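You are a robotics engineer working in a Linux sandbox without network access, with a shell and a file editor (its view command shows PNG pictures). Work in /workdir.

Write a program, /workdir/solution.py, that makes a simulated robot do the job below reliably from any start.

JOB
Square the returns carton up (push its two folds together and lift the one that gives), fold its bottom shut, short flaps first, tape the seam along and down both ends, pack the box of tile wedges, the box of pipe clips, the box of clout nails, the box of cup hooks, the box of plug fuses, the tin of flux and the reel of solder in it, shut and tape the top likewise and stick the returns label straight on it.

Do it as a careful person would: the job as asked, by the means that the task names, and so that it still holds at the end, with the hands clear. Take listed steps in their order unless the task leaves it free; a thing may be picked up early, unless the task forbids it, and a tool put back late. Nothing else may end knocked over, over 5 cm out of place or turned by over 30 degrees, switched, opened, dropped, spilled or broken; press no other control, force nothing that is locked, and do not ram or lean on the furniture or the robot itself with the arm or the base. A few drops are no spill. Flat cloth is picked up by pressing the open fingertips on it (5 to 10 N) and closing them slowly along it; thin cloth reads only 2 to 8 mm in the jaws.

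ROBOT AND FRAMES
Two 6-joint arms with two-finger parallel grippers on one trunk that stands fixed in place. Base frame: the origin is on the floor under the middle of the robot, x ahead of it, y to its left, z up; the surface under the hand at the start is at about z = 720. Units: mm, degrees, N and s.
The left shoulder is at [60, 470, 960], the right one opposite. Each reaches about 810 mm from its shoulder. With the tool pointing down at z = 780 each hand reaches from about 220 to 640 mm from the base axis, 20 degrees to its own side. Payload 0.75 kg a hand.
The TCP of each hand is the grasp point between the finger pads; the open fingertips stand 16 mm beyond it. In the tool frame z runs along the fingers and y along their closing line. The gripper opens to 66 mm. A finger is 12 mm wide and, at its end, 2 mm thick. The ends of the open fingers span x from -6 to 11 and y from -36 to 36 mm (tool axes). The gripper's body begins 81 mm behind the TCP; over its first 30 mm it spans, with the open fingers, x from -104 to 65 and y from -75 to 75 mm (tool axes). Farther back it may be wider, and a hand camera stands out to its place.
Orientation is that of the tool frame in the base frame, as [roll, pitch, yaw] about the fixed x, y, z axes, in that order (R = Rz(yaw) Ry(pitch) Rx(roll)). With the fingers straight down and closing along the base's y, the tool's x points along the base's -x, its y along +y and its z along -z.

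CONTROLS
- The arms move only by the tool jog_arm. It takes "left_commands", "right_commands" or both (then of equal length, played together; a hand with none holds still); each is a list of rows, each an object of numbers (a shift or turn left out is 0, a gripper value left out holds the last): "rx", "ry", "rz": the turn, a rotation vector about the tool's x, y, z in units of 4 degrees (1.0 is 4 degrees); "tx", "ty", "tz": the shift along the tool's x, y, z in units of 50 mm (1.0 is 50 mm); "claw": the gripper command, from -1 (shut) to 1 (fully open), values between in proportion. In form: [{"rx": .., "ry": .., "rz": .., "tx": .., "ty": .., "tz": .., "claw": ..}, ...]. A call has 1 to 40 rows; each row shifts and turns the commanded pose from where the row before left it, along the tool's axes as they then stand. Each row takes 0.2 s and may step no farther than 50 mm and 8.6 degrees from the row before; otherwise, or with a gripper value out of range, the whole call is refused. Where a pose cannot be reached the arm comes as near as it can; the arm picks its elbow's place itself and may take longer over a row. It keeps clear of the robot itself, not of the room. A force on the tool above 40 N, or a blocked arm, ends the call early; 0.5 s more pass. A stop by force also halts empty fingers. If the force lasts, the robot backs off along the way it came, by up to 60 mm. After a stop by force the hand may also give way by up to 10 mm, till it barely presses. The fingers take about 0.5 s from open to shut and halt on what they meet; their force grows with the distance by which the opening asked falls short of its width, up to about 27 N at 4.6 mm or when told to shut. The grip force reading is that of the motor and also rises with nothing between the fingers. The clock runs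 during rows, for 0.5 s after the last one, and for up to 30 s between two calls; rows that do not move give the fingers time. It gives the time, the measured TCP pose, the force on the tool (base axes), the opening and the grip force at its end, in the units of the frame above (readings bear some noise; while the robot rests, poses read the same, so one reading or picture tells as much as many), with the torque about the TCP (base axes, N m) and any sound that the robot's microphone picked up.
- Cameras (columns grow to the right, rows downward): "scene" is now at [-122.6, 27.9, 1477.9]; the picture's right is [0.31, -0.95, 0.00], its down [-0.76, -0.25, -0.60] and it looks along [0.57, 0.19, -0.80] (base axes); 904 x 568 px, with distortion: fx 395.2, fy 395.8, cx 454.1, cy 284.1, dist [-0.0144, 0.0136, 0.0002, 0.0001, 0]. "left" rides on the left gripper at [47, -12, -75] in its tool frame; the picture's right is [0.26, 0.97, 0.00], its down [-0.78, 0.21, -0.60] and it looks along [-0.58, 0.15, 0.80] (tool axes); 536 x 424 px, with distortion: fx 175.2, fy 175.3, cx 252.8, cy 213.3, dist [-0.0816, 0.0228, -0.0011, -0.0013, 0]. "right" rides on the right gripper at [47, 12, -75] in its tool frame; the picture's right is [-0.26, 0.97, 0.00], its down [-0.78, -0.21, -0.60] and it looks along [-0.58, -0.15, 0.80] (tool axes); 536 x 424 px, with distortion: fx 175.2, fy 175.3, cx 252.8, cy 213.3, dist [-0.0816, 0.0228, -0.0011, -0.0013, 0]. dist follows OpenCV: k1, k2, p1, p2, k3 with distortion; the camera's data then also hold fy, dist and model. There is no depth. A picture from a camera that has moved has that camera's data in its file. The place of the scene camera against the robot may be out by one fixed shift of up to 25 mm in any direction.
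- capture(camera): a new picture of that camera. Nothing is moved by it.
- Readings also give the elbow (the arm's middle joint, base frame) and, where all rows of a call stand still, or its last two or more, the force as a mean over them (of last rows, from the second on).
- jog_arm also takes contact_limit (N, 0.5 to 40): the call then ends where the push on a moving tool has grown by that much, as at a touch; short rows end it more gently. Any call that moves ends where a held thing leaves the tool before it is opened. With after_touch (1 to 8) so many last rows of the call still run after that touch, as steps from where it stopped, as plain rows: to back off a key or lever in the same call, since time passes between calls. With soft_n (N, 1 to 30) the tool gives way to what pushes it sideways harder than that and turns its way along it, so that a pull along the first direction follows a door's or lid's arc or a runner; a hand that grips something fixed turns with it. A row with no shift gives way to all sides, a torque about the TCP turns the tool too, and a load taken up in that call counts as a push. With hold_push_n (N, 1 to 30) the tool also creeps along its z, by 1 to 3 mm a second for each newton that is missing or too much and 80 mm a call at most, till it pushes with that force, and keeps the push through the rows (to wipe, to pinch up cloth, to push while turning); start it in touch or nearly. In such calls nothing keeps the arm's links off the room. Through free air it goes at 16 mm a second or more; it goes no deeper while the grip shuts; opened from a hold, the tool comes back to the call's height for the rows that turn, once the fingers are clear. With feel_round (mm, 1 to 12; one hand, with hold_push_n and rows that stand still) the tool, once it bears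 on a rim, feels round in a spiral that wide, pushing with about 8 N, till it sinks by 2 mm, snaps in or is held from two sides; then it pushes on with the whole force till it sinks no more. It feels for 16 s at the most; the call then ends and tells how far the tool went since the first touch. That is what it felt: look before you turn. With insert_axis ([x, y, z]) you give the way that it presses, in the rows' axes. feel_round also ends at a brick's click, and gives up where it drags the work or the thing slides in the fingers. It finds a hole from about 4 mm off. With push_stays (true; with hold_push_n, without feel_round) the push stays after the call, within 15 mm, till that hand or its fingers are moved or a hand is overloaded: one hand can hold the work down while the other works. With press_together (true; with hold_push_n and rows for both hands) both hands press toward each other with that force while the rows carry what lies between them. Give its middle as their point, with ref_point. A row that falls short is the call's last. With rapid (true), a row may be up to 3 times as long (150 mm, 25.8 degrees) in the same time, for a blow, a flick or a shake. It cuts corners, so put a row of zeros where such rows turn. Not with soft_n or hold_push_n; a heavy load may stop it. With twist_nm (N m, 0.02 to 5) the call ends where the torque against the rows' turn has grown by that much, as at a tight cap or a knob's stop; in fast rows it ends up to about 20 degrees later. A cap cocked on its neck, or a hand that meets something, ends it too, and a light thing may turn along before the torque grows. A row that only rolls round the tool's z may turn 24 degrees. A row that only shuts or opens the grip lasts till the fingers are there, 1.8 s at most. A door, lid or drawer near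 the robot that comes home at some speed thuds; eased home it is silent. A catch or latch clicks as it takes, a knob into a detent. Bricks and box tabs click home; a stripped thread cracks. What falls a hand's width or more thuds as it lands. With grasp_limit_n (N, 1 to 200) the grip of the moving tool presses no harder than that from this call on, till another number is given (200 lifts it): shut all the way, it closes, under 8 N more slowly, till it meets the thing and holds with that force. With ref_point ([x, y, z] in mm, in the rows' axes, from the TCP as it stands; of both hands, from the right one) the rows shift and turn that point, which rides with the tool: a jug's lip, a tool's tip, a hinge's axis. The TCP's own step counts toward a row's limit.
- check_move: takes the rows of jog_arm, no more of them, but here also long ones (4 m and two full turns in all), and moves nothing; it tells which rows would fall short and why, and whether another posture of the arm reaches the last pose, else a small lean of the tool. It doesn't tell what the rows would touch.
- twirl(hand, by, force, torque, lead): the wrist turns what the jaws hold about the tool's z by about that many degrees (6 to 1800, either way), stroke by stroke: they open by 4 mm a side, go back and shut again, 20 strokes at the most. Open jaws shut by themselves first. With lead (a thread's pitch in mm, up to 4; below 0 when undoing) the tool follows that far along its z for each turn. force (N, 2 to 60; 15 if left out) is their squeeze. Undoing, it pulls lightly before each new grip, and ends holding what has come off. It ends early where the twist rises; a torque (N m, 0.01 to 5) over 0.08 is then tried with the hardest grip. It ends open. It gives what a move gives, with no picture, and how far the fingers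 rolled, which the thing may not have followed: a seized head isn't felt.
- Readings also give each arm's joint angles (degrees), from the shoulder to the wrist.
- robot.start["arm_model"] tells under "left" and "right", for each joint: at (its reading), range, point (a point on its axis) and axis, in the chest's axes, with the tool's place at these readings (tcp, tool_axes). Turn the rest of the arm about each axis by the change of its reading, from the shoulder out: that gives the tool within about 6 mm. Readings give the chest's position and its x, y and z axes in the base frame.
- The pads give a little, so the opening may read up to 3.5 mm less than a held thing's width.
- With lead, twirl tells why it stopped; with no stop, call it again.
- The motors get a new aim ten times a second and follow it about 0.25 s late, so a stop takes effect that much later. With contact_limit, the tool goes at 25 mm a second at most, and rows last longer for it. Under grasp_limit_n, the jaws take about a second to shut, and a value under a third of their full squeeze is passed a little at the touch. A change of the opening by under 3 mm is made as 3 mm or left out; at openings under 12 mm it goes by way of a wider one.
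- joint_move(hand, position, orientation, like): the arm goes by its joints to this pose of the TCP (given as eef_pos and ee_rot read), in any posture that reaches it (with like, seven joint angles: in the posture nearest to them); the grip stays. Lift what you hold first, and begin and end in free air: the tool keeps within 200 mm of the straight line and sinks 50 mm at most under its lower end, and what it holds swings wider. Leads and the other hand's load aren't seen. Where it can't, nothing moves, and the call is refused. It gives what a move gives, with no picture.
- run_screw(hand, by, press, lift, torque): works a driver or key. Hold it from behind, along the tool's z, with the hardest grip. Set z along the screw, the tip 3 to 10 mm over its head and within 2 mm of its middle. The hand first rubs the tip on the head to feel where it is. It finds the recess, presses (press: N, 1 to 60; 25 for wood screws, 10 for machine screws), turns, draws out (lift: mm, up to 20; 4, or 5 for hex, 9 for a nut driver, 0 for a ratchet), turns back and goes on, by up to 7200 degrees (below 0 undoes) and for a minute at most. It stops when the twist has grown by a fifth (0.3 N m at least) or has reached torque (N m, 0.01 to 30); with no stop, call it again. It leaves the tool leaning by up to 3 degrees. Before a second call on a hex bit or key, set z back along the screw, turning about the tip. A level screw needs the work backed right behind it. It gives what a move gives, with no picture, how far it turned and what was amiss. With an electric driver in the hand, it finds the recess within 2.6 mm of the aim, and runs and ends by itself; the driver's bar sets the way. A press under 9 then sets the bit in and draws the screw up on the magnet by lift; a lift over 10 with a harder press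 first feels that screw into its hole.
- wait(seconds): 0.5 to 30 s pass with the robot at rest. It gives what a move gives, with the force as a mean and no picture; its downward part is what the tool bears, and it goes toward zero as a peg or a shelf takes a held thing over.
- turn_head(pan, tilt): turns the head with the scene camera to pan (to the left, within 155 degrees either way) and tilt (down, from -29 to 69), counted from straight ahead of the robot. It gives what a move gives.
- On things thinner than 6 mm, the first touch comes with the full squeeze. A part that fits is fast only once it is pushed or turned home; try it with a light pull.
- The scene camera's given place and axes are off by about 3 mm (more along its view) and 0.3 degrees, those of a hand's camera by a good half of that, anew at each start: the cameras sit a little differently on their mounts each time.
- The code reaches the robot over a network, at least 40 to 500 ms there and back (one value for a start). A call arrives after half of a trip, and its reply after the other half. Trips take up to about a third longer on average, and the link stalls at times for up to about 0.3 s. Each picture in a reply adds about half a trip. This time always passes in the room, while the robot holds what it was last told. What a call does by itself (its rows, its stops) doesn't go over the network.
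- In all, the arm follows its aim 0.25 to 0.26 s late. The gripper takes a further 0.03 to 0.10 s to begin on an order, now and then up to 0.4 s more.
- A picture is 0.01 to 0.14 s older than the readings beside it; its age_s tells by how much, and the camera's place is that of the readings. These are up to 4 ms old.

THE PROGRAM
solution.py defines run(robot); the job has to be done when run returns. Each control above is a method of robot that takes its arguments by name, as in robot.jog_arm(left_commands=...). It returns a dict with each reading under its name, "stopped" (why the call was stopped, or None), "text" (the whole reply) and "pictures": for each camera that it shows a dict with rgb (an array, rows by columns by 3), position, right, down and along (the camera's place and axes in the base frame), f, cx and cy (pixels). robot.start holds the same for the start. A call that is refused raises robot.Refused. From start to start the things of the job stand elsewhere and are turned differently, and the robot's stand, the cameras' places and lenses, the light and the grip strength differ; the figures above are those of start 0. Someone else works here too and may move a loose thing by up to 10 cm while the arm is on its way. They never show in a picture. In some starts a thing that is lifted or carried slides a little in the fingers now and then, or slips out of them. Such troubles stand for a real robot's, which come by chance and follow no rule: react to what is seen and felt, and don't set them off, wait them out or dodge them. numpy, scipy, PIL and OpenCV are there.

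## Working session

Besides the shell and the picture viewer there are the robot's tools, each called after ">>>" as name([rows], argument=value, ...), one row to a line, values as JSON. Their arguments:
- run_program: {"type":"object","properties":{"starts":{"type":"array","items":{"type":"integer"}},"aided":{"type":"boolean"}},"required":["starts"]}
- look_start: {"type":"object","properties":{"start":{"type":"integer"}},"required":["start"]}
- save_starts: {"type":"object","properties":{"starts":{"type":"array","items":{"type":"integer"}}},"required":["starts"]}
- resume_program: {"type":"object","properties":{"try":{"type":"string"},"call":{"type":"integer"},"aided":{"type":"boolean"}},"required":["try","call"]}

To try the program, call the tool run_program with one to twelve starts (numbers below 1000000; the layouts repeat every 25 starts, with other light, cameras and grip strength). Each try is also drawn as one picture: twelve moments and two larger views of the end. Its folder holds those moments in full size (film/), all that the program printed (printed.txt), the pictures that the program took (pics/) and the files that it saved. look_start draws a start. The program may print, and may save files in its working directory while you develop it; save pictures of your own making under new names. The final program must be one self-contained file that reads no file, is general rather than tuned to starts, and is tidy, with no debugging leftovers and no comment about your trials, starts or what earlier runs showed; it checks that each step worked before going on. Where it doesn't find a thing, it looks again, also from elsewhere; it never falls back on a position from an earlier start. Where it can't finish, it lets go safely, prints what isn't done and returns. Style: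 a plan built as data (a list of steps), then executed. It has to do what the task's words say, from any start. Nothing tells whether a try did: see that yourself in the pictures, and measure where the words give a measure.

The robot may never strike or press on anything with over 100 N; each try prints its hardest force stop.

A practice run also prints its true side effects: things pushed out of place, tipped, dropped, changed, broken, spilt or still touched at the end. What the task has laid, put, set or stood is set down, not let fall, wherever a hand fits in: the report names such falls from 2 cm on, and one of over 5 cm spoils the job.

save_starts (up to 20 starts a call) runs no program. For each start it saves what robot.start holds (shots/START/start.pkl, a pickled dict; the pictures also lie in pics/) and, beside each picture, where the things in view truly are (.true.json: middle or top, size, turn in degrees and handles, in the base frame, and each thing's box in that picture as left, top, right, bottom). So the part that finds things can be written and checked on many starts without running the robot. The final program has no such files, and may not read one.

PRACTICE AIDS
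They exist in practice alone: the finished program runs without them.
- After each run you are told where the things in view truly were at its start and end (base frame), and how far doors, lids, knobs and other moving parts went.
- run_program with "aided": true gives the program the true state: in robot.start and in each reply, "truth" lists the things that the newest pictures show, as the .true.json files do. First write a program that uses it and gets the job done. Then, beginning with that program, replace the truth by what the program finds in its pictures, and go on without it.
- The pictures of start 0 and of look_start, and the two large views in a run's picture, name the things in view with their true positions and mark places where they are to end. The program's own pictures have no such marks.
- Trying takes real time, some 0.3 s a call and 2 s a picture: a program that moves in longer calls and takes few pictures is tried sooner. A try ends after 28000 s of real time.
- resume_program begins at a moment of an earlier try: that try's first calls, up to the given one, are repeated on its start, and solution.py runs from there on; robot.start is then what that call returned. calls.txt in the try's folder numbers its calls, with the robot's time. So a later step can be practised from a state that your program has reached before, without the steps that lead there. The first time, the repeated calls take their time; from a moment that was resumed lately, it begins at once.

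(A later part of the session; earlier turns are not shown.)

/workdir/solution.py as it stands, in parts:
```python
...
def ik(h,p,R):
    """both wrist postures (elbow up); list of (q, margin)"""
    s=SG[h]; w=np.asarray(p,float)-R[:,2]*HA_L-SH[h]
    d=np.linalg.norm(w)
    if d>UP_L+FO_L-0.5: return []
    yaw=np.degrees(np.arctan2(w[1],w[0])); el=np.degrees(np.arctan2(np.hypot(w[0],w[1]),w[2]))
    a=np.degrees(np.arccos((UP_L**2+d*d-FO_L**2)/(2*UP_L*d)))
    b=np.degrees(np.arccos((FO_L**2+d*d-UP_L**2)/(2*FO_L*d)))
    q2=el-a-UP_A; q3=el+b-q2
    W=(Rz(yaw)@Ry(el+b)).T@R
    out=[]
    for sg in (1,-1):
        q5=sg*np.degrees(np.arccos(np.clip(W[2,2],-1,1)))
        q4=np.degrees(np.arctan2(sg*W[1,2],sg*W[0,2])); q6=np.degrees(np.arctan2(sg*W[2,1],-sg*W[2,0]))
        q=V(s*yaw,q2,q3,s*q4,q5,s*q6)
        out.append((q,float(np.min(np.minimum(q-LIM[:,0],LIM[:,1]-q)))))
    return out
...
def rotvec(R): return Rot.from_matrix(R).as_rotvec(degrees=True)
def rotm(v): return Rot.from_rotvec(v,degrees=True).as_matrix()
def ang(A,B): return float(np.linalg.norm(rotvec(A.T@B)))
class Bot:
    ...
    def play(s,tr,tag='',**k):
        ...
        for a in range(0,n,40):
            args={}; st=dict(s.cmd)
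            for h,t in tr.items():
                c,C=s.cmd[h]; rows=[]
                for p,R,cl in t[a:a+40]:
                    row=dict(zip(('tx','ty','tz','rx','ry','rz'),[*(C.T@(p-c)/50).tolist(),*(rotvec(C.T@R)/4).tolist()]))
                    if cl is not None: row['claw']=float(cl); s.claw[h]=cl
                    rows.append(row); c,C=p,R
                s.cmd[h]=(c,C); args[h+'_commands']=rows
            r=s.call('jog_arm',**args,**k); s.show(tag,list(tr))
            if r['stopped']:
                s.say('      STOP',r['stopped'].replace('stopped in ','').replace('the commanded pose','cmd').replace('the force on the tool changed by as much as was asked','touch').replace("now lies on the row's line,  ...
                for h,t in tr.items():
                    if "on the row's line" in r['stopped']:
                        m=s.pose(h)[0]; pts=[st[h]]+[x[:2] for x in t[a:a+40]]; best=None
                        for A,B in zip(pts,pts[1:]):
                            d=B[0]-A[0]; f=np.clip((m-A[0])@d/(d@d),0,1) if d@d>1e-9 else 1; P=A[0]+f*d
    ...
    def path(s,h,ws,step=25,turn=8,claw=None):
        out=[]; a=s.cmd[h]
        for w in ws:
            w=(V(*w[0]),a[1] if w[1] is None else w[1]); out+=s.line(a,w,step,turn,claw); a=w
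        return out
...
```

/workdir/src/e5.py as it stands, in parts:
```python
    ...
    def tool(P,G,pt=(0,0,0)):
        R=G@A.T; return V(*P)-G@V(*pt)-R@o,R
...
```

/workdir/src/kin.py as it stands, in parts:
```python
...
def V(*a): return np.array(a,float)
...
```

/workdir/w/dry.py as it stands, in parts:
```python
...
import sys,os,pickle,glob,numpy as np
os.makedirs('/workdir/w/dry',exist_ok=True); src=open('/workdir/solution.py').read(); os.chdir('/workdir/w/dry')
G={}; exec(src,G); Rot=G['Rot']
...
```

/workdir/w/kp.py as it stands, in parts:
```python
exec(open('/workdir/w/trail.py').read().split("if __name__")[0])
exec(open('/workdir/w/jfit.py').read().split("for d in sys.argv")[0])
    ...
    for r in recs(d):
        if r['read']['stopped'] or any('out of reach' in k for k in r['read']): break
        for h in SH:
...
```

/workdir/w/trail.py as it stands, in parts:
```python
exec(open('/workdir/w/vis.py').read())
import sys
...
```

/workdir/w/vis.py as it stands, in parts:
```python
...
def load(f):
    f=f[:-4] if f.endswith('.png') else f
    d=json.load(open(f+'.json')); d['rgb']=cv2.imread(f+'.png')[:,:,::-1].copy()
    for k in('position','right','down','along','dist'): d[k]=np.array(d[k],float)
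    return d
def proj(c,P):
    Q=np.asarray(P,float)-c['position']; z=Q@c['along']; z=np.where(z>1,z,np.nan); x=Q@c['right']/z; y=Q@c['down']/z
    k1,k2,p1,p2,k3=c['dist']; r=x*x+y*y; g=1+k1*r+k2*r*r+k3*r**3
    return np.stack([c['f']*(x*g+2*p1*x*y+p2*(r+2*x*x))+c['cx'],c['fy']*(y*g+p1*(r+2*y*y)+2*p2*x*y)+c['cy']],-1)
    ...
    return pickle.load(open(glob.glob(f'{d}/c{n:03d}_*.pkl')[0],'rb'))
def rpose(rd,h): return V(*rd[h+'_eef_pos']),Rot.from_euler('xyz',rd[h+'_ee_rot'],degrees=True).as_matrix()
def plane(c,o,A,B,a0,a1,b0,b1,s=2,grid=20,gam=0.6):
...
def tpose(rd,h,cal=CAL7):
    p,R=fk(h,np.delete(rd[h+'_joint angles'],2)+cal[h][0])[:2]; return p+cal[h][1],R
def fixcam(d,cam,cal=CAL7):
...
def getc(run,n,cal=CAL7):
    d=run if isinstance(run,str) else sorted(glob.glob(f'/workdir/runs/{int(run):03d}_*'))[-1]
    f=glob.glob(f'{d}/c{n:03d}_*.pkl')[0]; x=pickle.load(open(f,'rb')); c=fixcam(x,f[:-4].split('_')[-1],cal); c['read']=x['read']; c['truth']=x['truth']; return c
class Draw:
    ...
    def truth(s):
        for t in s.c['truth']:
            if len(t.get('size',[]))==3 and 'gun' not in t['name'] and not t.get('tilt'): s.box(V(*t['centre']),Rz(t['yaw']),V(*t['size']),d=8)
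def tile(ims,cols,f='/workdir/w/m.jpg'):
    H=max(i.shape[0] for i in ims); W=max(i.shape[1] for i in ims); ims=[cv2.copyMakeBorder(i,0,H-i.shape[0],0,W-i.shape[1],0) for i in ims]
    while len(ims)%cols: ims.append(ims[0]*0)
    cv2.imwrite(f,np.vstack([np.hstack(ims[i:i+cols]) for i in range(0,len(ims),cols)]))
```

View /workdir/w/m.jpg

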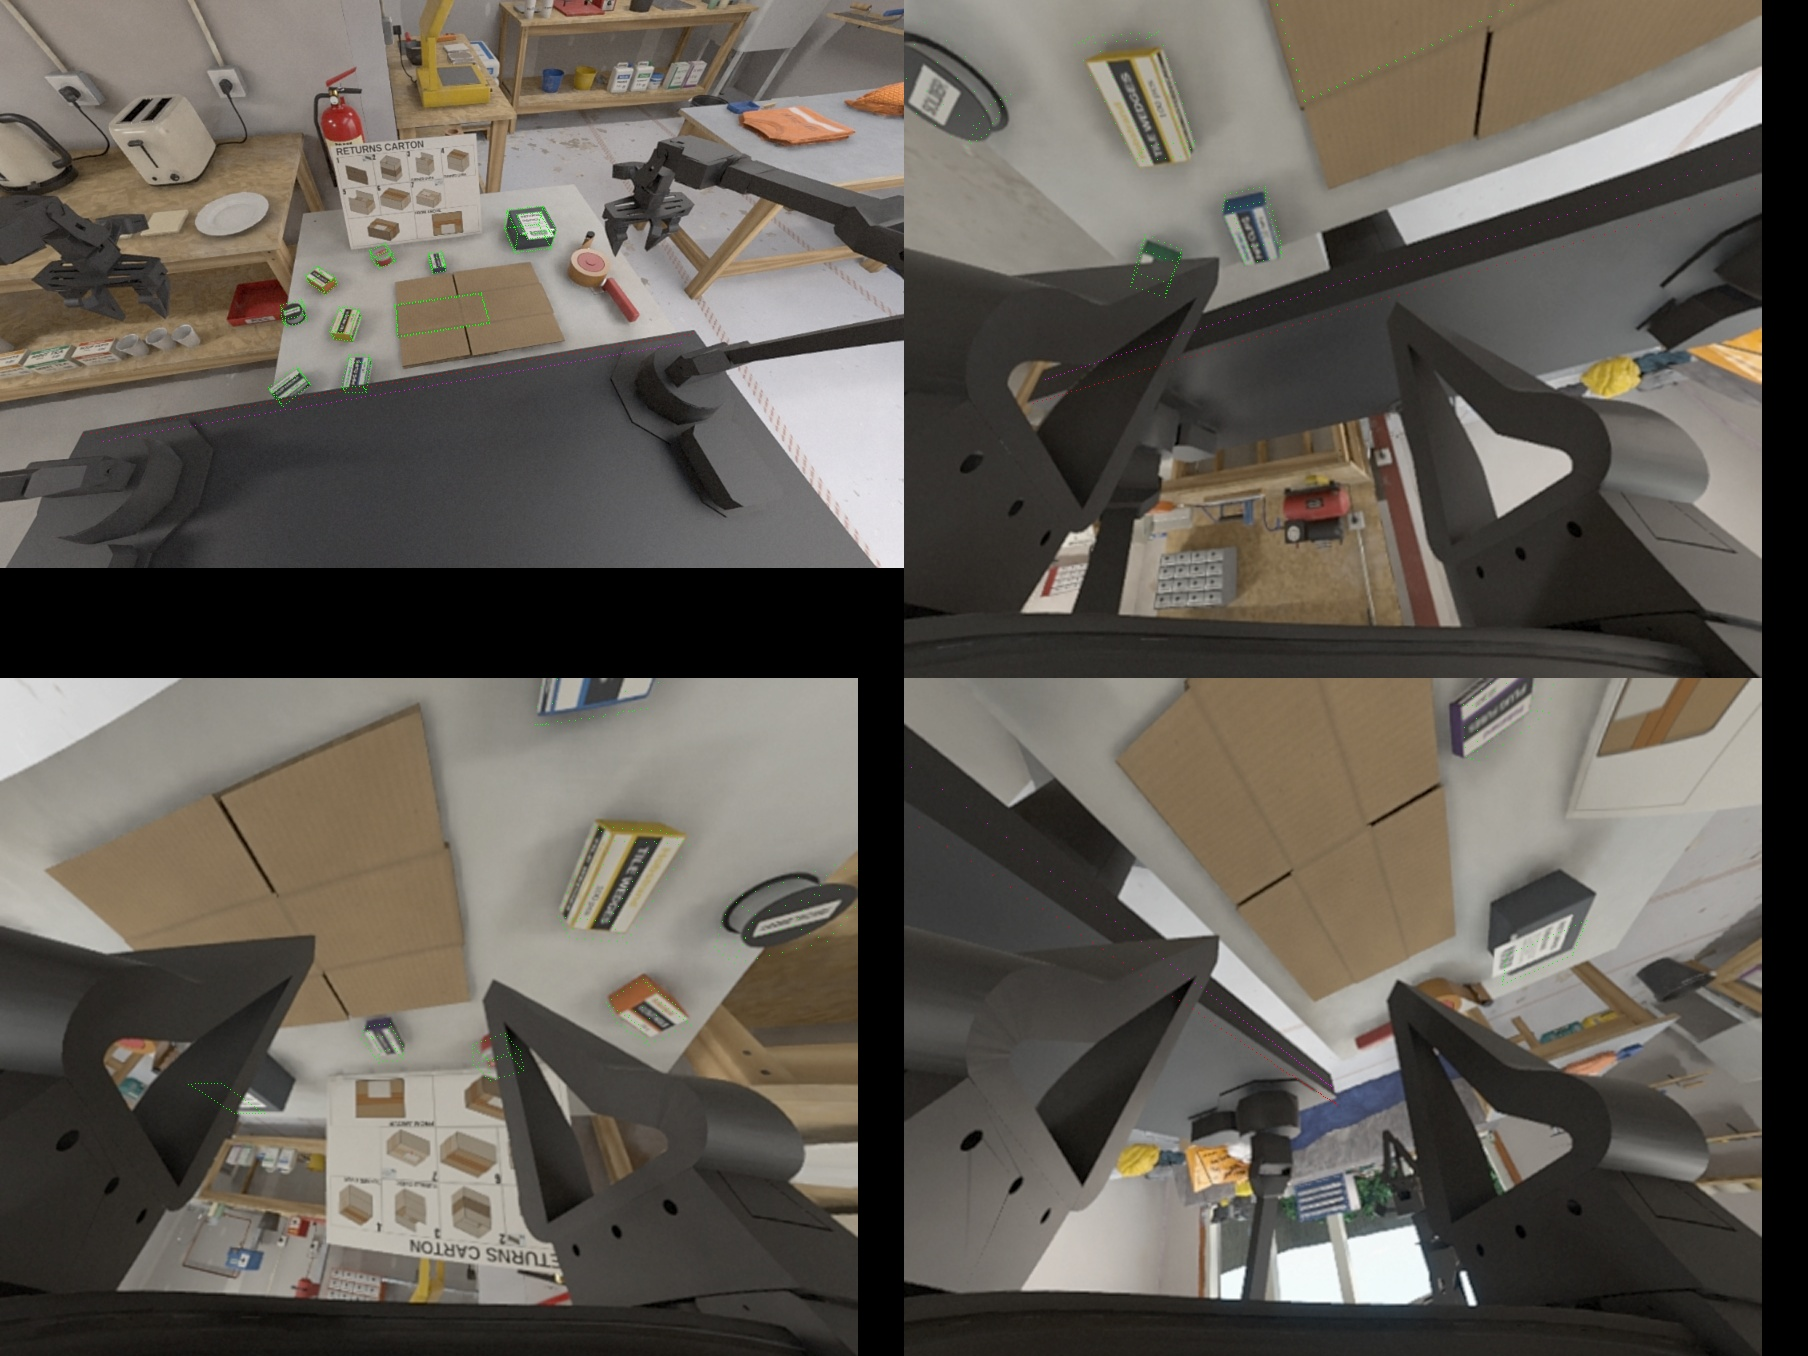

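```bash
cd /workdir; cat > /tmp/a.py <<'E'
exec(open('/workdir/w/vis.py').read())
def edges(n,y,a,b):
    c=getc('/workdir/runs/018_start7',n); P=np.linspace(V(*a),V(*b),300); out=[]
    g=cv2.cvtColor(c['rgb'],cv2.COLOR_RGB2GRAY).astype(np.float32); pr=0
    for yy in y:
        u=proj(c,np.c_[P[:,0],P[:,0]*0+yy,P[:,1]]).astype(np.float32); pr=pr+np.log(cv2.remap(g,u[:,:1],u[:,1:],cv2.INTER_LINEAR)[:,0]+5)
    d=np.abs(np.gradient(np.convolve(pr/len(y),np.ones(5)/5,'same'))); d[:6]=d[-6:]=0
    pk=[i for i in range(5,295) if d[i]==d[i-5:i+6].max() and d[i]>0.012]
    print(n,c['position'][[0,2]].round(1),[P[i].round(1).tolist() for i in pk]); return c['position'][[0,2]],[P[i] for i in pk]
s,S=edges(4,range(-300,0,10),(120,800),(220,800))
h,H=edges(19,range(-60,60,5),(175,720),(175,870))
for a in S:
  for b in H:
    t=np.linalg.solve(np.c_[a-s,h-b],h-s); print((s+t[0]*(a-s)).round(1))
E
python3 /tmp/a.py
```

```text
4 [-132.  1470.2] [[187.6, 800.0], [208.3, 800.0], [215.0, 800.0]]
19 [ 420.9 1046.5] [[175.0, 771.2], [175.0, 830.4]]
[192.2 790.4]
[173.6 829.2]
[205.6 805.4]
[187.4 841.2]
[209.8 810.1]
[191.7 845. ]
```

```bash
cd /workdir
cat > src/a_geom.py <<'E'
import itertools
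import math
from collections import namedtuple

import cv2
import numpy as np
from scipy import ndimage, optimize, sparse

# ---------------------------------------------------------------- geometry

X, Y, Z = np.eye(3)
TABLE = 720.0


class Trouble(Exception):
    """A step did not work out."""


class OutOfReach(Trouble):
    """An arm cannot follow a path."""


def vec(*a):
    return np.array(a, float)


def norm(v):
    return float(np.linalg.norm(v))


def unit(v):
    return np.asarray(v, float) / np.linalg.norm(v)


def cos_sin(deg):
    return math.cos(math.radians(deg)), math.sin(math.radians(deg))


def wrap(deg, period=360):
    return (deg + period / 2) % period - period / 2


def rot_x(deg):
    c, s = cos_sin(deg)
    return np.array([[1, 0, 0], [0, c, -s], [0, s, c]])


def rot_y(deg):
    c, s = cos_sin(deg)
    return np.array([[c, 0, s], [0, 1, 0], [-s, 0, c]])


def rot_z(deg):
    c, s = cos_sin(deg)
    return np.array([[c, -s, 0], [s, c, 0], [0, 0, 1]])


def from_rotvec(deg):
    return cv2.Rodrigues(np.radians(np.asarray(deg, float)))[0]


def to_rotvec(R):
    v = vec(R[2, 1] - R[1, 2], R[0, 2] - R[2, 0], R[1, 0] - R[0, 1]) / 2
    s, c = norm(v), (np.trace(R) - 1) / 2
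    if s < 1e-4:
        return np.degrees(v if c > 0 else cv2.Rodrigues(R)[0].ravel())
    return v * math.degrees(math.atan2(s, c)) / s


def from_euler(e):
    return rot_z(e[2]) @ rot_y(e[1]) @ rot_x(e[0])


def to_euler(R):
    yaw = math.degrees(math.atan2(R[1, 0], R[0, 0]))
    B = rot_z(-yaw) @ R
    return [math.degrees(math.atan2(-B[1, 2], B[1, 1])), math.degrees(math.atan2(-B[2, 0], B[0, 0])), yaw]


def heading(v):
    return math.degrees(math.atan2(v[1], v[0]))


def frame(z, x=None, y=None):
    """Axes with the given z, and x or y as near to the given direction as can be."""
    z = unit(z)
    if y is None:
        y = np.cross(z, x)
    x = unit(np.cross(y, z))
    return np.column_stack([x, np.cross(z, x), z])


class Pose(namedtuple('Pose', 'p R')):
    """A place and its axes. pose @ pose chains them, pose @ points maps points."""

    def __matmul__(self, other):
        if isinstance(other, Pose):
            return Pose(self.p + self.R @ other.p, self.R @ other.R)
        return self.p + np.asarray(other, float) @ self.R.T

    def inverse(self):
        return Pose(-self.R.T @ self.p, self.R.T)

    def local(self, points):
        return (np.asarray(points, float) - self.p) @ self.R

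    def shifted(self, d):
        return Pose(self.p + d, self.R)

    def ahead(self, mm):
        return Pose(self.p + mm * self.R[:, 2], self.R)

    def toward(self, other, f):
        return Pose(self.p + f * (other.p - self.p), self.R @ from_rotvec(f * to_rotvec(self.R.T @ other.R)))

    def angle_to(self, other):
        return norm(to_rotvec(self.R.T @ other.R))


DOWN = frame(-Z, y=Y)
TIP = 16.0


def tips_at(point, R):
    """The tool pose that puts the middle of the fingertips at a point."""
    return Pose(vec(*point) - TIP * R[:, 2], R)


# ---------------------------------------------------------------- kinematics

SIDES = ('left', 'right')
SIGN = {'left': 1, 'right': -1}
SHOULDER = {side: vec(60, 470 * SIGN[side], 960) for side in SIDES}
UPPER, UPPER_BEND, FORE, HAND = math.hypot(300, 60), math.degrees(math.atan2(60, 300)), 300.0, 199.7
LIMITS = np.array([[-175, 175], [-104, 70], [2, 178], [-175, 175], [-105, 126], [-175, 175]], float)
Links = namedtuple('Links', 'tool elbow wrist axes')


def links(side, q):
    s = -SIGN[side]
    waist = rot_z(s * q[0])
    elbow = SHOULDER[side] + waist @ rot_y(q[1] + UPPER_BEND)[:, 2] * UPPER
    fore = waist @ rot_y(q[1] + q[2])
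    wrist = elbow + fore[:, 2] * FORE
    rolled = fore @ rot_z(s * q[3])
    R = rolled @ rot_y(q[4]) @ rot_z(s * q[5])
    axes = np.array([s * Z, waist[:, 1], waist[:, 1], s * fore[:, 2], rolled[:, 1], s * R[:, 2]])
    return Links(Pose(wrist + R[:, 2] * HAND, R), elbow, wrist, axes)


def jacobian(side, q):
    """Shift (mm) and turn (rad) of the tool per radian of each joint."""
    k = links(side, q)
    origins = np.array([SHOULDER[side], SHOULDER[side], k.elbow, k.wrist, k.wrist, k.wrist])
    return np.vstack([np.cross(k.axes, k.tool.p - origins).T, k.axes.T])


def postures(side, pose):
    """Joint angles for a pose with the elbow up: none, or one set for each way of bending the wrist."""
    s = -SIGN[side]
    w = pose.p - pose.R[:, 2] * HAND - SHOULDER[side]
    d = norm(w)
    if not 60 < d < UPPER + FORE - 0.5:
        return []
    yaw, lean = heading(w), math.degrees(math.atan2(math.hypot(w[0], w[1]), w[2]))
    a = math.degrees(math.acos((UPPER ** 2 + d * d - FORE ** 2) / (2 * UPPER * d)))
    b = math.degrees(math.acos((FORE ** 2 + d * d - UPPER ** 2) / (2 * FORE * d)))
    W = (rot_z(yaw) @ rot_y(lean + b)).T @ pose.R
    bend = math.degrees(math.acos(max(-1, min(1, W[2, 2]))))
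    shoulder = lean - a - UPPER_BEND
    return [vec(s * yaw, shoulder, lean + b - shoulder, s * heading(f * W[:2, 2]), f * bend,
                s * heading((-f * W[2, 0], f * W[2, 1]))) for f in (1, -1)]


def margin(q):
    return float(np.min(np.minimum(q - LIMITS[:, 0], LIMITS[:, 1] - q)))

E
cat > src/b_motion.py <<'E'

# ---------------------------------------------------------------- moving the arms

STIFFNESS = vec(100, 265, 227, 12, 37, 10)
SAG = vec(0, 0.17, 0.08, 0.6, 0.3, 0)
FRICTION = vec(0.15, 0.2, 0.1, 0.2, 0.2, 0.2)
LOAD_FRICTION = vec(0, 0.09, 0.11, 0, 0, 0)
OPEN, SHUT = 66.0, 0.0
Way = namedtuple('Way', 'pose opening push', defaults=(None, (0, 0, 0)))


def gravity_torques(side, q):
    k = links(side, q)
    fore = unit(k.wrist - k.elbow)
    masses = [(0.8, (SHOULDER[side] + k.elbow) / 2, 2), (0.45, k.elbow + 120 * fore, 3),
              (0.35, k.wrist - 40 * fore, 4), (0.8, k.wrist + 85 * k.tool.R[:, 2], 6)]
    origins = [SHOULDER[side], SHOULDER[side], k.elbow, k.wrist, k.wrist, k.wrist]
    out = np.zeros(6)
    for mass, at, joints in masses:
        for i in range(joints):
            arm, axis = at - origins[i], k.axes[i]
            out[i] += 9.81e-3 * mass * (arm[0] * axis[1] - arm[1] * axis[0])
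    return out


class Arm:
    """One arm: turns true tool poses into commands and readings into true poses."""

    def __init__(self, side):
        self.side = side
        self.zero, self.base = np.zeros(6), np.zeros(3)
        self.sent = self.aim = self.q = None
        self.drag, self.push, self.opening = np.zeros(6), np.zeros(3), OPEN

    def read(self, reply):
        side = self.side
        self.q = np.delete(reply[side + '_joint angles'], 2)
        self.raw = Pose(vec(*reply[side + '_eef_pos']), from_euler(reply[side + '_ee_rot']))
        self.force = vec(*reply[side + '_contact_force'])
        self.width = reply[side + '_gripper_width']

    def restart(self):
        """Takes the measured pose for the commanded one, as the robot does after a stop."""
        self.sent, self.aim = self.raw, self.q
        self.drag, self.push = np.zeros(6), np.zeros(3)

    def true_pose(self, q):
        return links(self.side, q + self.zero).tool.shifted(self.base)

    @property
    def pose(self):
        return self.true_pose(self.q)

    @property
    def goal(self):
        return self.true_pose(self.aim)

    def options(self, pose):
        return [q - self.zero for q in postures(self.side, pose.shifted(-self.base))]

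    def solve(self, pose, near):
        q = min(self.options(pose), key=lambda a: np.abs(a - near).sum(), default=None)
        if q is None or margin(q) < 1:
            raise OutOfReach(f'the {self.side} hand cannot reach {pose.p.round()}')
        return q

    def command(self, q, drag, push):
        """Joint aims that make the soft joints stand at q while the tool pushes with a force."""
        weight = gravity_torques(self.side, q)
        give = np.degrees(jacobian(self.side, q)[:3].T @ push / 1000 / STIFFNESS)
        aim = q - SAG * weight + drag * (FRICTION + LOAD_FRICTION * np.abs(weight)) + give
        aim[2] = max(aim[2], UPPER_BEND + 6)
        return np.clip(aim, LIMITS[:, 0] + 0.5, LIMITS[:, 1] - 0.5)


class Rig:
    """The robot with both arms."""

    def __init__(self, robot):
        self.robot = robot
        self.arms = {side: Arm(side) for side in SIDES}
        self.left, self.right = self.arms['left'], self.arms['right']
        for arm in self.arms.values():
            arm.read(robot.start)
            arm.restart()

    def call(self, control, **arguments):
        reply = getattr(self.robot, control)(**arguments)
        if 'left_eef_pos' in reply:
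            for arm in self.arms.values():
                arm.read(reply)
        return reply

    def jump(self, side, pose, near=None):
        """Goes by the joints, in free air, to the posture nearest to the given one."""
        arm = self.arms[side]
        near = arm.aim if near is None else near
        q = min((q for q in arm.options(pose) if margin(q) > 2), key=lambda a: np.abs(a - near).sum(), default=None)
        if q is None:
            raise OutOfReach(f'the {side} hand cannot reach {pose.p.round()}')
        drag = np.clip(arm.drag + (q - arm.aim) / 0.4, -1, 1)
        aim = arm.command(q, drag, np.zeros(3))
        sent = links(side, aim).tool
        self.call('joint_move', hand=side, position=sent.p.tolist(), orientation=to_euler(sent.R),
                  like=np.insert(aim, 2, 0).tolist())
        arm.sent, arm.aim, arm.drag, arm.push = sent, q, drag, np.zeros(3)

    def trace(self, ways, step, turn):
        """Cuts the hands' ways, which they pass together, into rows of (joints, opening, push)."""
        rows = {side: [] for side in ways}
        last = {side: Way(self.arms[side].goal, None, self.arms[side].push) for side in ways}
        joints = {side: self.arms[side].aim for side in ways}
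        for i in range(max(map(len, ways.values()))):
            target = {side: way[min(i, len(way) - 1)] for side, way in ways.items()}
            target = {side: w if isinstance(w, Way) else Way(w) for side, w in target.items()}
            count = max(max(norm(w.pose.p - last[side].pose.p) / step, w.pose.angle_to(last[side].pose) / turn,
                            norm(vec(*w.push) - last[side].push) / 5, 1) for side, w in target.items())
            done, stride = 0.0, 1 / math.ceil(count - 1e-6)
            while done < 1 - 1e-9:
                f = min(1, done + stride)
                while True:
                    new = {side: self.arms[side].solve(last[side].pose.toward(w.pose, f), joints[side])
                           for side, w in target.items()}
                    if max(np.abs(new[side] - joints[side]).max() for side in ways) < 14:
                        break
                    f = (done + f) / 2
                    if f - done < stride / 200:
                        raise OutOfReach('a wrist would have to flip')
                done, joints = f, new
                for side, w in target.items():
                    push = (1 - f) * vec(*last[side].push) + f * vec(*w.push)
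                    rows[side].append((joints[side], w.opening, push))
            last = target
        return rows

    def move(self, step=30, turn=6, **ways):
        """Takes one or both hands through poses or Ways, at most step mm and turn degrees in a row."""
        ways = {side: way if isinstance(way, list) else [way] for side, way in ways.items()}
        rows = self.trace(ways, step, turn)
        for start in range(0, len(next(iter(rows.values()))), 40):
            commands = {side + '_commands': [self.row(self.arms[side], *r) for r in rows[side][start:start + 40]]
                        for side in rows}
            reply = self.call('jog_arm', **commands)
            short = [key for key in reply if 'out of reach' in key]
            if reply['stopped'] or short:
                for side in rows:
                    self.arms[side].restart()
                raise Trouble(reply['stopped'] or short[0])

    @staticmethod
    def row(arm, q, opening, push):
        arm.drag = np.clip(arm.drag + (q - arm.aim) / 0.4, -1, 1)
        arm.aim, arm.push = q, push
        delta = arm.sent.inverse() @ links(arm.side, arm.command(q, arm.drag, push)).tool
        turn = to_rotvec(delta.R)
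        shift, turn = delta.p * min(1, 49 / (norm(delta.p) + 1e-9)), turn * min(1, 8.5 / (norm(turn) + 1e-9))
        arm.sent = arm.sent @ Pose(shift, from_rotvec(turn))
        row = dict(zip(('tx', 'ty', 'tz', 'rx', 'ry', 'rz'), [*(shift / 50).tolist(), *(turn / 4).tolist()]))
        if opening is not None:
            arm.opening = opening
            row['claw'] = float(2 * opening / OPEN - 1)
        return row

    def grip(self, **openings):
        """Sets the jaws' openings while the hands stay as they are."""
        self.call('jog_arm', **{side + '_commands': [{'claw': float(2 * opening / OPEN - 1)}]
                                for side, opening in openings.items()})
        for side, opening in openings.items():
            self.arms[side].opening = opening

E
cat > src/dev.py <<'E'

# ======== DEV ONLY
import pickle,base64,time,traceback
CAL7={'left':(vec(.81,.61,0,-2.58,2.0,-3.07),vec(1.5,-1,0)),'right':(vec(.86,.58,.4,-3.73,.56,2.16),vec(-1.5,1,0))}
I_=lambda v:','.join('%d'%round(x) for x in v)
class Dev(Rig):
    def __init__(s,robot,cal=CAL7):
        s.n=0; s.log=open('log.txt','w'); s.T={}; s.last=robot.start; s.tag=''
        st=pickle.loads(base64.b64decode(RESUME)) if RESUME else None
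        if st:
            s.robot=robot; s.n=st['n']; s.arms={h:Arm(h) for h in SIDES}; s.left,s.right=s.arms['left'],s.arms['right']; s.T=st['T']; s.last=st['last']
            for h in SIDES: s.arms[h].__dict__.update({k:(Pose(*v[1]) if isinstance(v,list) and v[0]=='P' else v) for k,v in st['arms'][h].items()})
        else:
            Rig.__init__(s,robot)
            if cal:
                for h in SIDES: s.arms[h].zero,s.arms[h].base=cal[h]
    def say(s,*a): print(*a,file=s.log,flush=True)
    def save(s):
        arms={h:{k:(['P',tuple(v)] if isinstance(v,Pose) else v) for k,v in a.__dict__.items()} for h,a in s.arms.items()}
        with open('rec.pk','ab') as f: pickle.dump(dict(n=s.n,arms=arms,T=s.T,tag=s.tag,last={k:v for k,v in s.last.items() if k not in('pictures','truth','arm_model')}),f)
    def call(s,control,**k):
        s.n+=1; r=Rig.call(s,control,**k)
        if 'left_eef_pos' in r: s.last=r
        if control=='capture':
            for t in r.get('truth') or []: s.T[t['name']]=dict(t,seen=s.n)
            c=k['camera']; pickle.dump(dict(pic=r['pictures'][c],truth=r.get('truth'),read={k:v for k,v in s.last.items() if k not in('pictures','truth','arm_model')}),open(f'c{s.n:03d}_{c}.pkl','wb'))
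        if control not in('jog_arm','joint_move'): s.save()
        return r
    def show(s,hs):
        s.save(); snd=[l for l in s.last['text'].split('\n') if 'sound' in l or 'heard' in l]
        s.say(s.n,s.tag,*[f"{h[0].upper()} {I_(a.pose.p)} e {I_(a.pose.p-a.goal.p)} r{a.pose.angle_to(a.goal):.0f} F {I_(a.force)} w{a.width:.0f}" for h in hs for a in [s.arms[h]]],*snd); s.tag=''
    def move(s,step=30,turn=6,**ways):
        try: Rig.move(s,step,turn,**ways)
        except Trouble as e: s.say('   TROUBLE',str(e)[:150]); s.show(list(ways)); raise
        s.show(list(ways))
    def jump(s,side,pose,near=None): Rig.jump(s,side,pose,near); s.tag='jump'; s.show([side])
    def grip(s,**k): Rig.grip(s,**k); s.tag='grip'; s.show(list(k))
    def see(s,c='scene',say=True):
        s.call('capture',camera=c); o=[]
        for n,t in s.T.items():
            if t['seen']!=s.n: continue
            if n=='returns carton': o.append(f"C {I_(t['centre'])} y{t['yaw']:.0f} t{t['tilt']}")
            elif 'now' in t: o.append(''.join(w[0] for w in n.split()[2:])+f"={t['now']:.0f}")
            elif 'gun' in n and t['tilt']: o.append(f"gun {I_(t['centre'])} t{t['tilt']} h{I_(t['handles'][0])}")
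            elif 'tape' in n and 'gun' not in n: o.append(str(t))
        s.say(f'   [{s.n}{c[0]}]',*(sorted(o) if say else []))
def run(robot):
    b=Dev(robot)
    try: experiment(b)
    except Exception: b.say(traceback.format_exc()[-500:]); b.see()
E
cat > w/b.sh <<'E'
#!/bin/bash
# b.sh EXP [RUN CALL] : build a dev solution.py
cd /workdir
python3 - "$@" <<'P'
import sys,pickle,base64,glob
res=''
if len(sys.argv)>2:
    d=sorted(glob.glob(f'runs/{int(sys.argv[2]):03d}_*'))[-1]; f=open(d+'/rec.pk','rb'); st=None
    while True:
        try: r=pickle.load(f)
        except EOFError: break
        if r['n']<=int(sys.argv[3]): st=r
    assert st['n']==int(sys.argv[3]),st['n']
    res=base64.b64encode(pickle.dumps(st)).decode()
open('solution.py','w').write(''.join(open(f).read() for f in sorted(glob.glob('src/[a-z]_*.py')))+f'\nRESUME={res!r}\n'+open('src/dev.py').read()+open(f'src/{sys.argv[1]}.py').read())
P
python3 w/dry2.py
E
cat > w/dry2.py <<'E'
# dry run against a perfect kinematic robot
import os,pickle,numpy as np,base64
os.makedirs('/workdir/w/dry',exist_ok=True); src=open('/workdir/solution.py').read(); os.chdir('/workdir/w/dry')
if os.path.exists('rec.pk'): os.remove('rec.pk')
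G={'__name__':'sol'}; exec(src,G); g=type('g',(),G)
S=pickle.load(open('/workdir/shots/7/start.pkl','rb'))
class Fake:
    class Refused(Exception): pass
    def __init__(s):
        s.start=S; s.st={k:v for k,v in S.items() if k!='pictures'}
        s.P={h:G['Pose'](np.array(S[h+'_eef_pos']),G['from_euler'](S[h+'_ee_rot'])) for h in('left','right')}
        if G['RESUME']:
            st=pickle.loads(base64.b64decode(G['RESUME'])); s.st=dict(st['last']); s.P={h:G['Pose'](*st['arms'][h]['sent'][1]) for h in s.P}
        s.st={k:v for k,v in s.st.items() if 'out of reach' not in k}
    def put(s,h,P,like=None):
        q0=np.delete(like or s.st[h+'_joint angles'],2); q=min(G['postures'](h,P),key=lambda x:np.abs(x-q0).sum())
        s.P[h]=P; s.st=dict(s.st,**{h+'_eef_pos':list(P.p),h+'_ee_rot':G['to_euler'](P.R),h+'_joint angles':list(np.insert(q,2,0))},stopped=None,text='')
    def jog_arm(s,**k):
        for h in('left','right'):
            for r in k.get(h+'_commands') or []:
                t=50*np.array([r.get(a,0) for a in('tx','ty','tz')]); v=4*np.array([r.get(a,0) for a in('rx','ry','rz')]); s.put(h,s.P[h]@G['Pose'](t,G['from_rotvec'](v)))
        return s.st
    def joint_move(s,hand,position,orientation,like=None): s.put(hand,G['Pose'](np.array(position),G['from_euler'](orientation)),like); return s.st
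    def capture(s,camera): return {'pictures':{camera:{}},'truth':[]}
    def __getattr__(s,n): return lambda **k:s.st
G['run'](Fake()); t=open('log.txt').read()
print('\n'.join(t.split('\n')[-16:]) if 'Traceback' in t or 'File' in t or 'TROUBLE' in t else 'dry ok')
E
chmod +x w/b.sh
cat > src/e7.py <<'E'
def experiment(b):
    rng=np.random.default_rng(0)
    b.jump('left',Pose(vec(330,300,950),DOWN)); b.jump('right',Pose(vec(330,-300,950),DOWN))
    for i in range(36):
        w={}
        for h in SIDES:
            for k in range(50):
                c=vec(400,260*SIGN[h],950); a=b.arms[h]; sc=(1,1,0.1)[i%3]
                P=a.goal.toward(Pose(c+rng.uniform(-1,1,3)*(110,150,80),rot_x(-SIGN[h]*rng.uniform(-20,50))@rot_y(rng.uniform(-25,25))@rot_z(rng.uniform(-40,40))@DOWN),sc)
                try: b.trace({h:[P]},30,6); break
                except Trouble: pass
            w[h]=P
        b.tag='free'; b.move(step=(30,8,4)[i%3],**w)
    b.grip(left=SHUT,right=SHUT)
    for h,p,tilt in(('left',(350,230,0),0),('left',(480,110,0),40),('right',(300,-430,0),0),('right',(520,-420,0),0)):
        if h=='left' and tilt==0: p=(325,235,0)
        R=rot_x(-SIGN[h]*tilt)@DOWN; P=tips_at((p[0],p[1],TABLE),R)
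        b.move(**{h:P.shifted(Z*150)}); b.move(step=10,**{h:P.shifted(Z*10)})
        for F in((0,0,-10),(0,0,-20),(0,0,-28),(10,0,-22),(-10,0,-22),(0,10,-22),(0,-10,-22),(0,0,-10)):
            b.tag='push'+I_(F); b.move(**{h:[Way(P,None,F)]})
        b.move(**{h:P.shifted(Z*200)})
E
w/b.sh e7
```

```text
dry ok
```

>>> run_program(starts=[7], aided=true)

```text
start 7: the program ran to its end; ended at 139 s after 47 calls; force stops 1, the hardest at 42 N; side effects: none; picture: runs/019_start7/film.png
truly, at the start (base frame, mm): returns carton middle [390.0, -75.0, 722.0], turned -90.0 degrees; box of tile wedges middle [391.0, 173.0, 738.0], turned -16.0 degrees; returns carton inside top [345.0, -75.0, 808.0], turned -90.0 degrees; box of pipe clips middle [247.0, 144.0, 737.0], turned -10.0 degrees; box of clout nails middle [556.0, 247.0, 736.0], turned 45.0 degrees; box of cup hooks middle [244.0, 295.0, 734.0], turned -54.0 degrees; box of plug fuses middle [572.0, -89.0, 731.0], turned -177.0 degrees; tin of flux middle [621.0, 72.0, 737.0], turned -66.0 degrees; reel of solder middle [452.0, 312.0, 734.0], turned -78.0 degrees; returns label middle [615.0, -395.0, 795.0], turned -90.0 degrees; returns carton front bottom flap middle [296.0, -75.0, 722.0], turned to 0.0 degrees (shut 90.0, open 0.0); returns carton left bottom flap middle [300.0, -40.0, 729.0], turned to 0.0 degrees (shut 90.0, open 0.0); returns carton left wall middle [390.0, -40.0, 729.0], turned to 2.0 degrees (shut 90.0, open 0.0); returns carton back bottom flap middle [296.0, -245.0, 732.0], turned to 0.0 degrees (shut 90.0, open 0.0); returns carton back wall middle [390.0, -245.0, 732.0], turned to 178.0 degrees (shut 90.0, open 0.0); returns carton left top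 flap middle [480.0, -40.0, 729.0], turned to 0.0 degrees (shut 90.0, open 0.0)
truly, at the end (base frame, mm): returns carton middle [390.0, -75.0, 722.0], turned -90.0 degrees; box of tile wedges middle [391.0, 173.0, 738.0], turned -16.0 degrees; returns carton inside top [345.0, -75.0, 808.0], turned -90.0 degrees; box of pipe clips middle [247.0, 144.0, 737.0], turned -10.0 degrees; box of clout nails middle [556.0, 247.0, 736.0], turned 45.0 degrees; box of cup hooks middle [244.0, 295.0, 734.0], turned -54.0 degrees; box of plug fuses middle [572.0, -89.0, 731.0], turned -177.0 degrees; tin of flux middle [621.0, 72.0, 737.0], turned -66.0 degrees; reel of solder middle [452.0, 312.0, 734.0], turned -78.0 degrees; returns label middle [615.0, -395.0, 795.0], turned -90.0 degrees; returns carton left bottom flap middle [300.0, -40.0, 729.0], turned to 0.0 degrees (shut 90.0, open 0.0); returns carton back wall middle [390.0, -245.0, 732.0], turned to 178.0 degrees (shut 90.0, open 0.0); returns carton left wall middle [390.0, -40.0, 729.0], turned to 2.0 degrees (shut 90.0, open 0.0); returns carton back top flap middle [484.0, -245.0, 732.0], turned to 0.0 degrees (shut 90.0, open 0.0); returns carton back bottom flap middle [296.0, -245.0, 732.0], turned to 0.0 degrees (shut 90.0, open 0.0); returns carton front bottom flap middle [296.0, -75.0, 722.0], turned to 0.0 degrees (shut 90.0, open 0.0)
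truly, parts that move: returns carton front bottom flap turns from 90 (shut) to 0 (open) degrees: 0 at the start, 0 to 0 on the way, 0 at the end; returns carton left bottom flap turns from 90 (shut) to 0 (open) degrees: 0 at the start, 0 to 0 on the way, 0 at the end; returns carton left wall turns from 90 (shut) to 0 (open) degrees: 2 at the start, 2 to 2 on the way, 2 at the end; returns carton back bottom flap turns from 90 (shut) to 0 (open) degrees: 0 at the start, 0 to 0 on the way, 0 at the end; returns carton back wall turns from 90 (shut) to 0 (open) degrees: 178 at the start, 178 to 178 on the way, 178 at the end; returns carton left top flap turns from 90 (shut) to 0 (open) degrees: 0 at the start, 0 to 0 on the way, 0 at the end; returns carton back top flap turns from 90 (shut) to 0 (open) degrees: 0 at the start, 0 to 0 on the way, 0 at the end; returns carton front top flap turns from 90 (shut) to 0 (open) degrees: 0 at the start, 0 to 0 on the way, 0 at the end
```

```bash
cd /workdir; cat > w/lg.sh <<'E'
#!/bin/bash
R=$(ls -dt /workdir/runs/* | head -1); [ -n "$1" ] && R=$(ls -d /workdir/runs/$(printf %03d $1)_* | tail -1)
cut -c1-${W:-200} $R/log.txt; tail -3 $R/printed.txt | cut -c1-300
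E
w/lg.sh | sed -n '3,14p;38,70p'
```

```text
3 free L 430,191,876 e 0,0,-1 r0 F -3,4,0 w66 R 422,-190,958 e -1,1,1 r0 F -4,-1,1 w66
4 free L 356,237,875 e 0,0,0 r0 F 4,-2,-1 w66 R 424,-295,1030 e -2,-1,0 r0 F 4,1,0 w66
5 free L 364,236,875 e -1,0,-1 r0 F 4,-2,-1 w66 R 421,-279,1029 e -2,0,0 r0 F 5,0,0 w66
6 free L 421,210,933 e 0,-1,0 r0 F 2,-2,-1 w66 R 308,-160,998 e -1,0,2 r0 F -3,-3,0 w66
7 free L 363,157,940 e -1,2,-2 r0 F 2,-1,-1 w66 R 378,-349,883 e -1,1,-2 r0 F 0,0,1 w66
8 free L 359,179,939 e -2,0,-2 r1 F 3,-2,-2 w66 R 379,-327,889 e -1,0,-2 r0 F -3,0,0 w66
9 free L 500,249,991 e 1,1,0 r0 F -5,2,0 w66 R 382,-188,985 e 1,2,1 r0 F 2,0,-3 w66
10 free L 494,403,871 e 0,2,-1 r0 F -5,0,0 w66 R 321,-119,1011 e -1,-1,-1 r0 F -3,-2,-1 w66
11 free L 491,401,877 e 0,2,0 r0 F 6,1,-3 w66 R 320,-125,1008 e 0,0,1 r0 F -4,-2,-1 w66
12 free L 458,264,1018 e 1,0,-1 r0 F -5,2,-1 w66 R 364,-282,1021 e -2,-1,-3 r1 F 3,1,0 w66
13 free L 484,180,889 e -1,2,-1 r1 F 0,0,2 w66 R 468,-241,917 e 0,0,1 r0 F -4,-2,0 w66
14 free L 486,181,897 e -1,-1,0 r0 F 6,-4,0 w66 R 458,-231,912 e -1,0,0 r0 F 6,2,-1 w66
39 free L 499,360,985 e 0,1,1 r0 F 5,1,0 w66 R 410,-330,993 e 0,2,-1 r0 F -4,-1,0 w66
40 grip L 499,360,984 e 0,1,1 r0 F 6,0,0 w0 R 411,-328,993 e 1,3,-1 r0 F 0,-1,0 w0
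41  L 324,233,886 e -1,-2,0 r0 F 1,-1,1 w0
42  L 324,235,747 e -1,0,1 r1 F -1,0,1 w0
43 push0,0,-10 L 320,240,732 e -5,5,-4 r1 F 0,0,7 w0
44 push0,0,-20 L 320,240,732 e -5,5,-4 r1 F 0,0,20 w0
45 push0,0,-28 L 321,240,732 e -4,5,-4 r1 F 2,-1,24 w0
   TROUBLE stopped in row 3 (left hand): the force on the tool passed its limit at 42 N (the readings are from after the stop); the commanded pose is now the mea
46 push10,0,-22 L 321,243,732 e 0,0,0 r0 F -3,4,9 w9
eriment
    b.tag='push'+I_(F); b.move(**{h:[Way(P,None,F)]})
                        ~~~~~~^^^^^^^^^^^^^^^^^^^^^^^
  File "solution.py", line 382, in move
    try: Rig.move(s,step,turn,**ways)
         ~~~~~~~~^^^^^^^^^^^^^^^^^^^^
  File "solution.py", line 325, in move
    raise Trouble(reply['stopped'] or short[0])
<run_path>.Trouble: stopped in row 3 (left hand): the force on the tool passed its limit at 42 N (the readings are from after the stop); the commanded pose is now the measured one

   [47s] C 390,-75,722 y-90 t0 bbf=0 btf=0 bw=178 fbf=0 lbf=0 lw=2
```

```bash
cd /workdir; cat > w/lib.py <<'E'
import glob,pickle,sys,os
for f in sorted(glob.glob('/workdir/src/[a-z]_*.py')): exec(open(f).read())
np.set_printoptions(linewidth=200,suppress=True,precision=2)
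def rundir(run): return run if isinstance(run,str) else sorted(glob.glob(f'/workdir/runs/{int(run):03d}_*'))[-1]
def recs(run):
    f=open(rundir(run)+'/rec.pk','rb')
    while True:
        try: yield pickle.load(f)
        except EOFError: return
E
cat > /tmp/a.py <<'E'
exec(open('/workdir/w/lib.py').read())
D=[]
for r in recs(19):
    if r['last']['stopped']: continue
    for h in SIDES:
        a=r['arms'][h]; qc=min(postures(h,Pose(*a['sent'][1])),key=lambda x:np.abs(x-a['q']).sum()); J=jacobian(h,a['q'])
        t=J[:3].T@a['force']/1000+J[3:].T@r['last'][h+'_torque']; D.append((a['q']-qc,t,gravity_torques(h,a['q']),a['q']-a['aim'],a['drag']))
        if r['n']>=42 and h=='left': print(r['n'],a['q'],(a['q']-qc),t)
E,T,G,ER,DR=map(np.array,zip(*D))
for i in range(6):
    Xm=np.c_[np.radians(E[:,i]),G[:,i]]; x=np.linalg.lstsq(Xm,T[:,i],rcond=None)[0]; k=slice(4,76)
    X2=np.c_[G[k,i],DR[k,i]]; y=np.linalg.lstsq(X2,ER[k,i],rcond=None)[0]
    print(i,'kp,grav',x,'res',np.std(T[:,i]-Xm@x).round(2),'range',np.ptp(T[:,i]).round(1),'| left-over',y*10,np.std(ER[k,i]).round(2))
E
python3 /tmp/a.py
```

```text
42 [ 40.9  26.6 120.1   2.6  31.   44.3] [-0.05  0.08 -0.14  0.22  0.73 -0.58] [ 0.28 -0.1   0.22 -0.    0.21 -0.04]
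43 [ 40.8  29.  120.3   2.3  29.5  44.8] [-0.15  0.02 -0.13  0.02  0.64 -0.08] [-0.03 -2.3  -0.81 -0.03  0.15 -0.03]
44 [ 40.8  28.9 120.6   2.3  29.   44.8] [-0.15 -0.86 -0.25  0.13  0.   -0.08] [ 0.09 -6.9  -2.92  0.09 -0.01  0.03]
45 [ 40.9  28.9 120.5   2.   29.1  45.1] [-0.05 -1.49 -0.68 -0.08 -0.01  0.22] [-0.05 -8.85 -4.7   0.05 -0.53  0.02]
0 kp,grav [25.41  0.  ] res 0.37 range 2.0 | left-over [ 0.   -0.13] 0.18
1 kp,grav [39.17 -0.12] res 1.15 range 10.2 | left-over [ 0.01 -0.15] 0.23
2 kp,grav [104.96  -0.2 ] res 0.75 range 6.3 | left-over [0.18 0.64] 0.31
3 kp,grav [ 1.27 -0.04] res 0.14 range 0.8 | left-over [ 3.36 -0.62] 0.25
4 kp,grav [-64.22   0.03] res 0.64 range 2.6 | left-over [ 1.72 -0.06] 0.23
5 kp,grav [-0.47 -0.  ] res 0.02 range 0.1 | left-over [-0.   -0.15] 0.33
```

```bash
cd /workdir; cat > /tmp/a.py <<'E'
exec(open('/workdir/w/lib.py').read())
D=[]
for run in(8,9,10,11,12,13,14,16):
  prev={}
  for r in recs(run):
    rd=r['read']
    if rd['stopped'] or any('out of reach' in k for k in rd): prev={}; continue
    for h in SIDES:
        q=np.delete(rd[h+'_joint angles'],2); o=postures(h,Pose(*r['cmd'][h]))
        if not o: continue
        qc=min(o,key=lambda x:np.abs(x-q).sum()); J=jacobian(h,q)
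        t=J[:3].T@rd[h+'_contact_force']/1000+J[3:].T@rd[h+'_torque']
        if h in prev and abs(q[4])>20: D.append((q-qc-prev[h][0],t-prev[h][1]))
        prev[h]=(q-qc,t)
E,T=map(np.array,zip(*D)); print(len(E))
for i in range(6):
    k=np.argsort(-np.abs(T[:,i]))[:12]; print(i,(T[k,i]/np.radians(E[k,i])).round(0),np.abs(T[k,i]).mean().round(1))
E
python3 /tmp/a.py
```

```text
Traceback (most recent call last):
  File "/tmp/a.py", line 5, in <module>
    for r in recs(run):
             ~~~~^^^^^
  File "<string>", line 6, in recs
FileNotFoundError: [Errno 2] No such file or directory: '/workdir/runs/012_start7/rec.pk'
```

```bash
cd /workdir; sed -i 's/(8,9,10,11,12,13,14,16)/(8,9,10,11,13,14,16)/' /tmp/a.py; python3 /tmp/a.py
```

```text
304
0 [67. 63. 93. 72. 77. 65. 85. 77. 69. 91. 96. 79.] 4.8
1 [ 279.  277.  183.  425.  301.  231.  253.  306. 1170.  162. 1007.  356.] 6.2
2 [ 229.  249.  285.  307.  170.  155.  535.  114.  649.  402.  114. -337.] 3.3
3 [ 52.  95.  56.  96. 165. 112.  67. 127.  74. 369. 142. 105.] 1.3
4 [  204.   127.   386.   238.  -266. -1404.   111.   281.   100.   215.  -431.   400.] 1.9
5 [ 11.   9.   9.  17.  36.  53.  14. -47.  13.  13. -19. 225.] 0.2
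```

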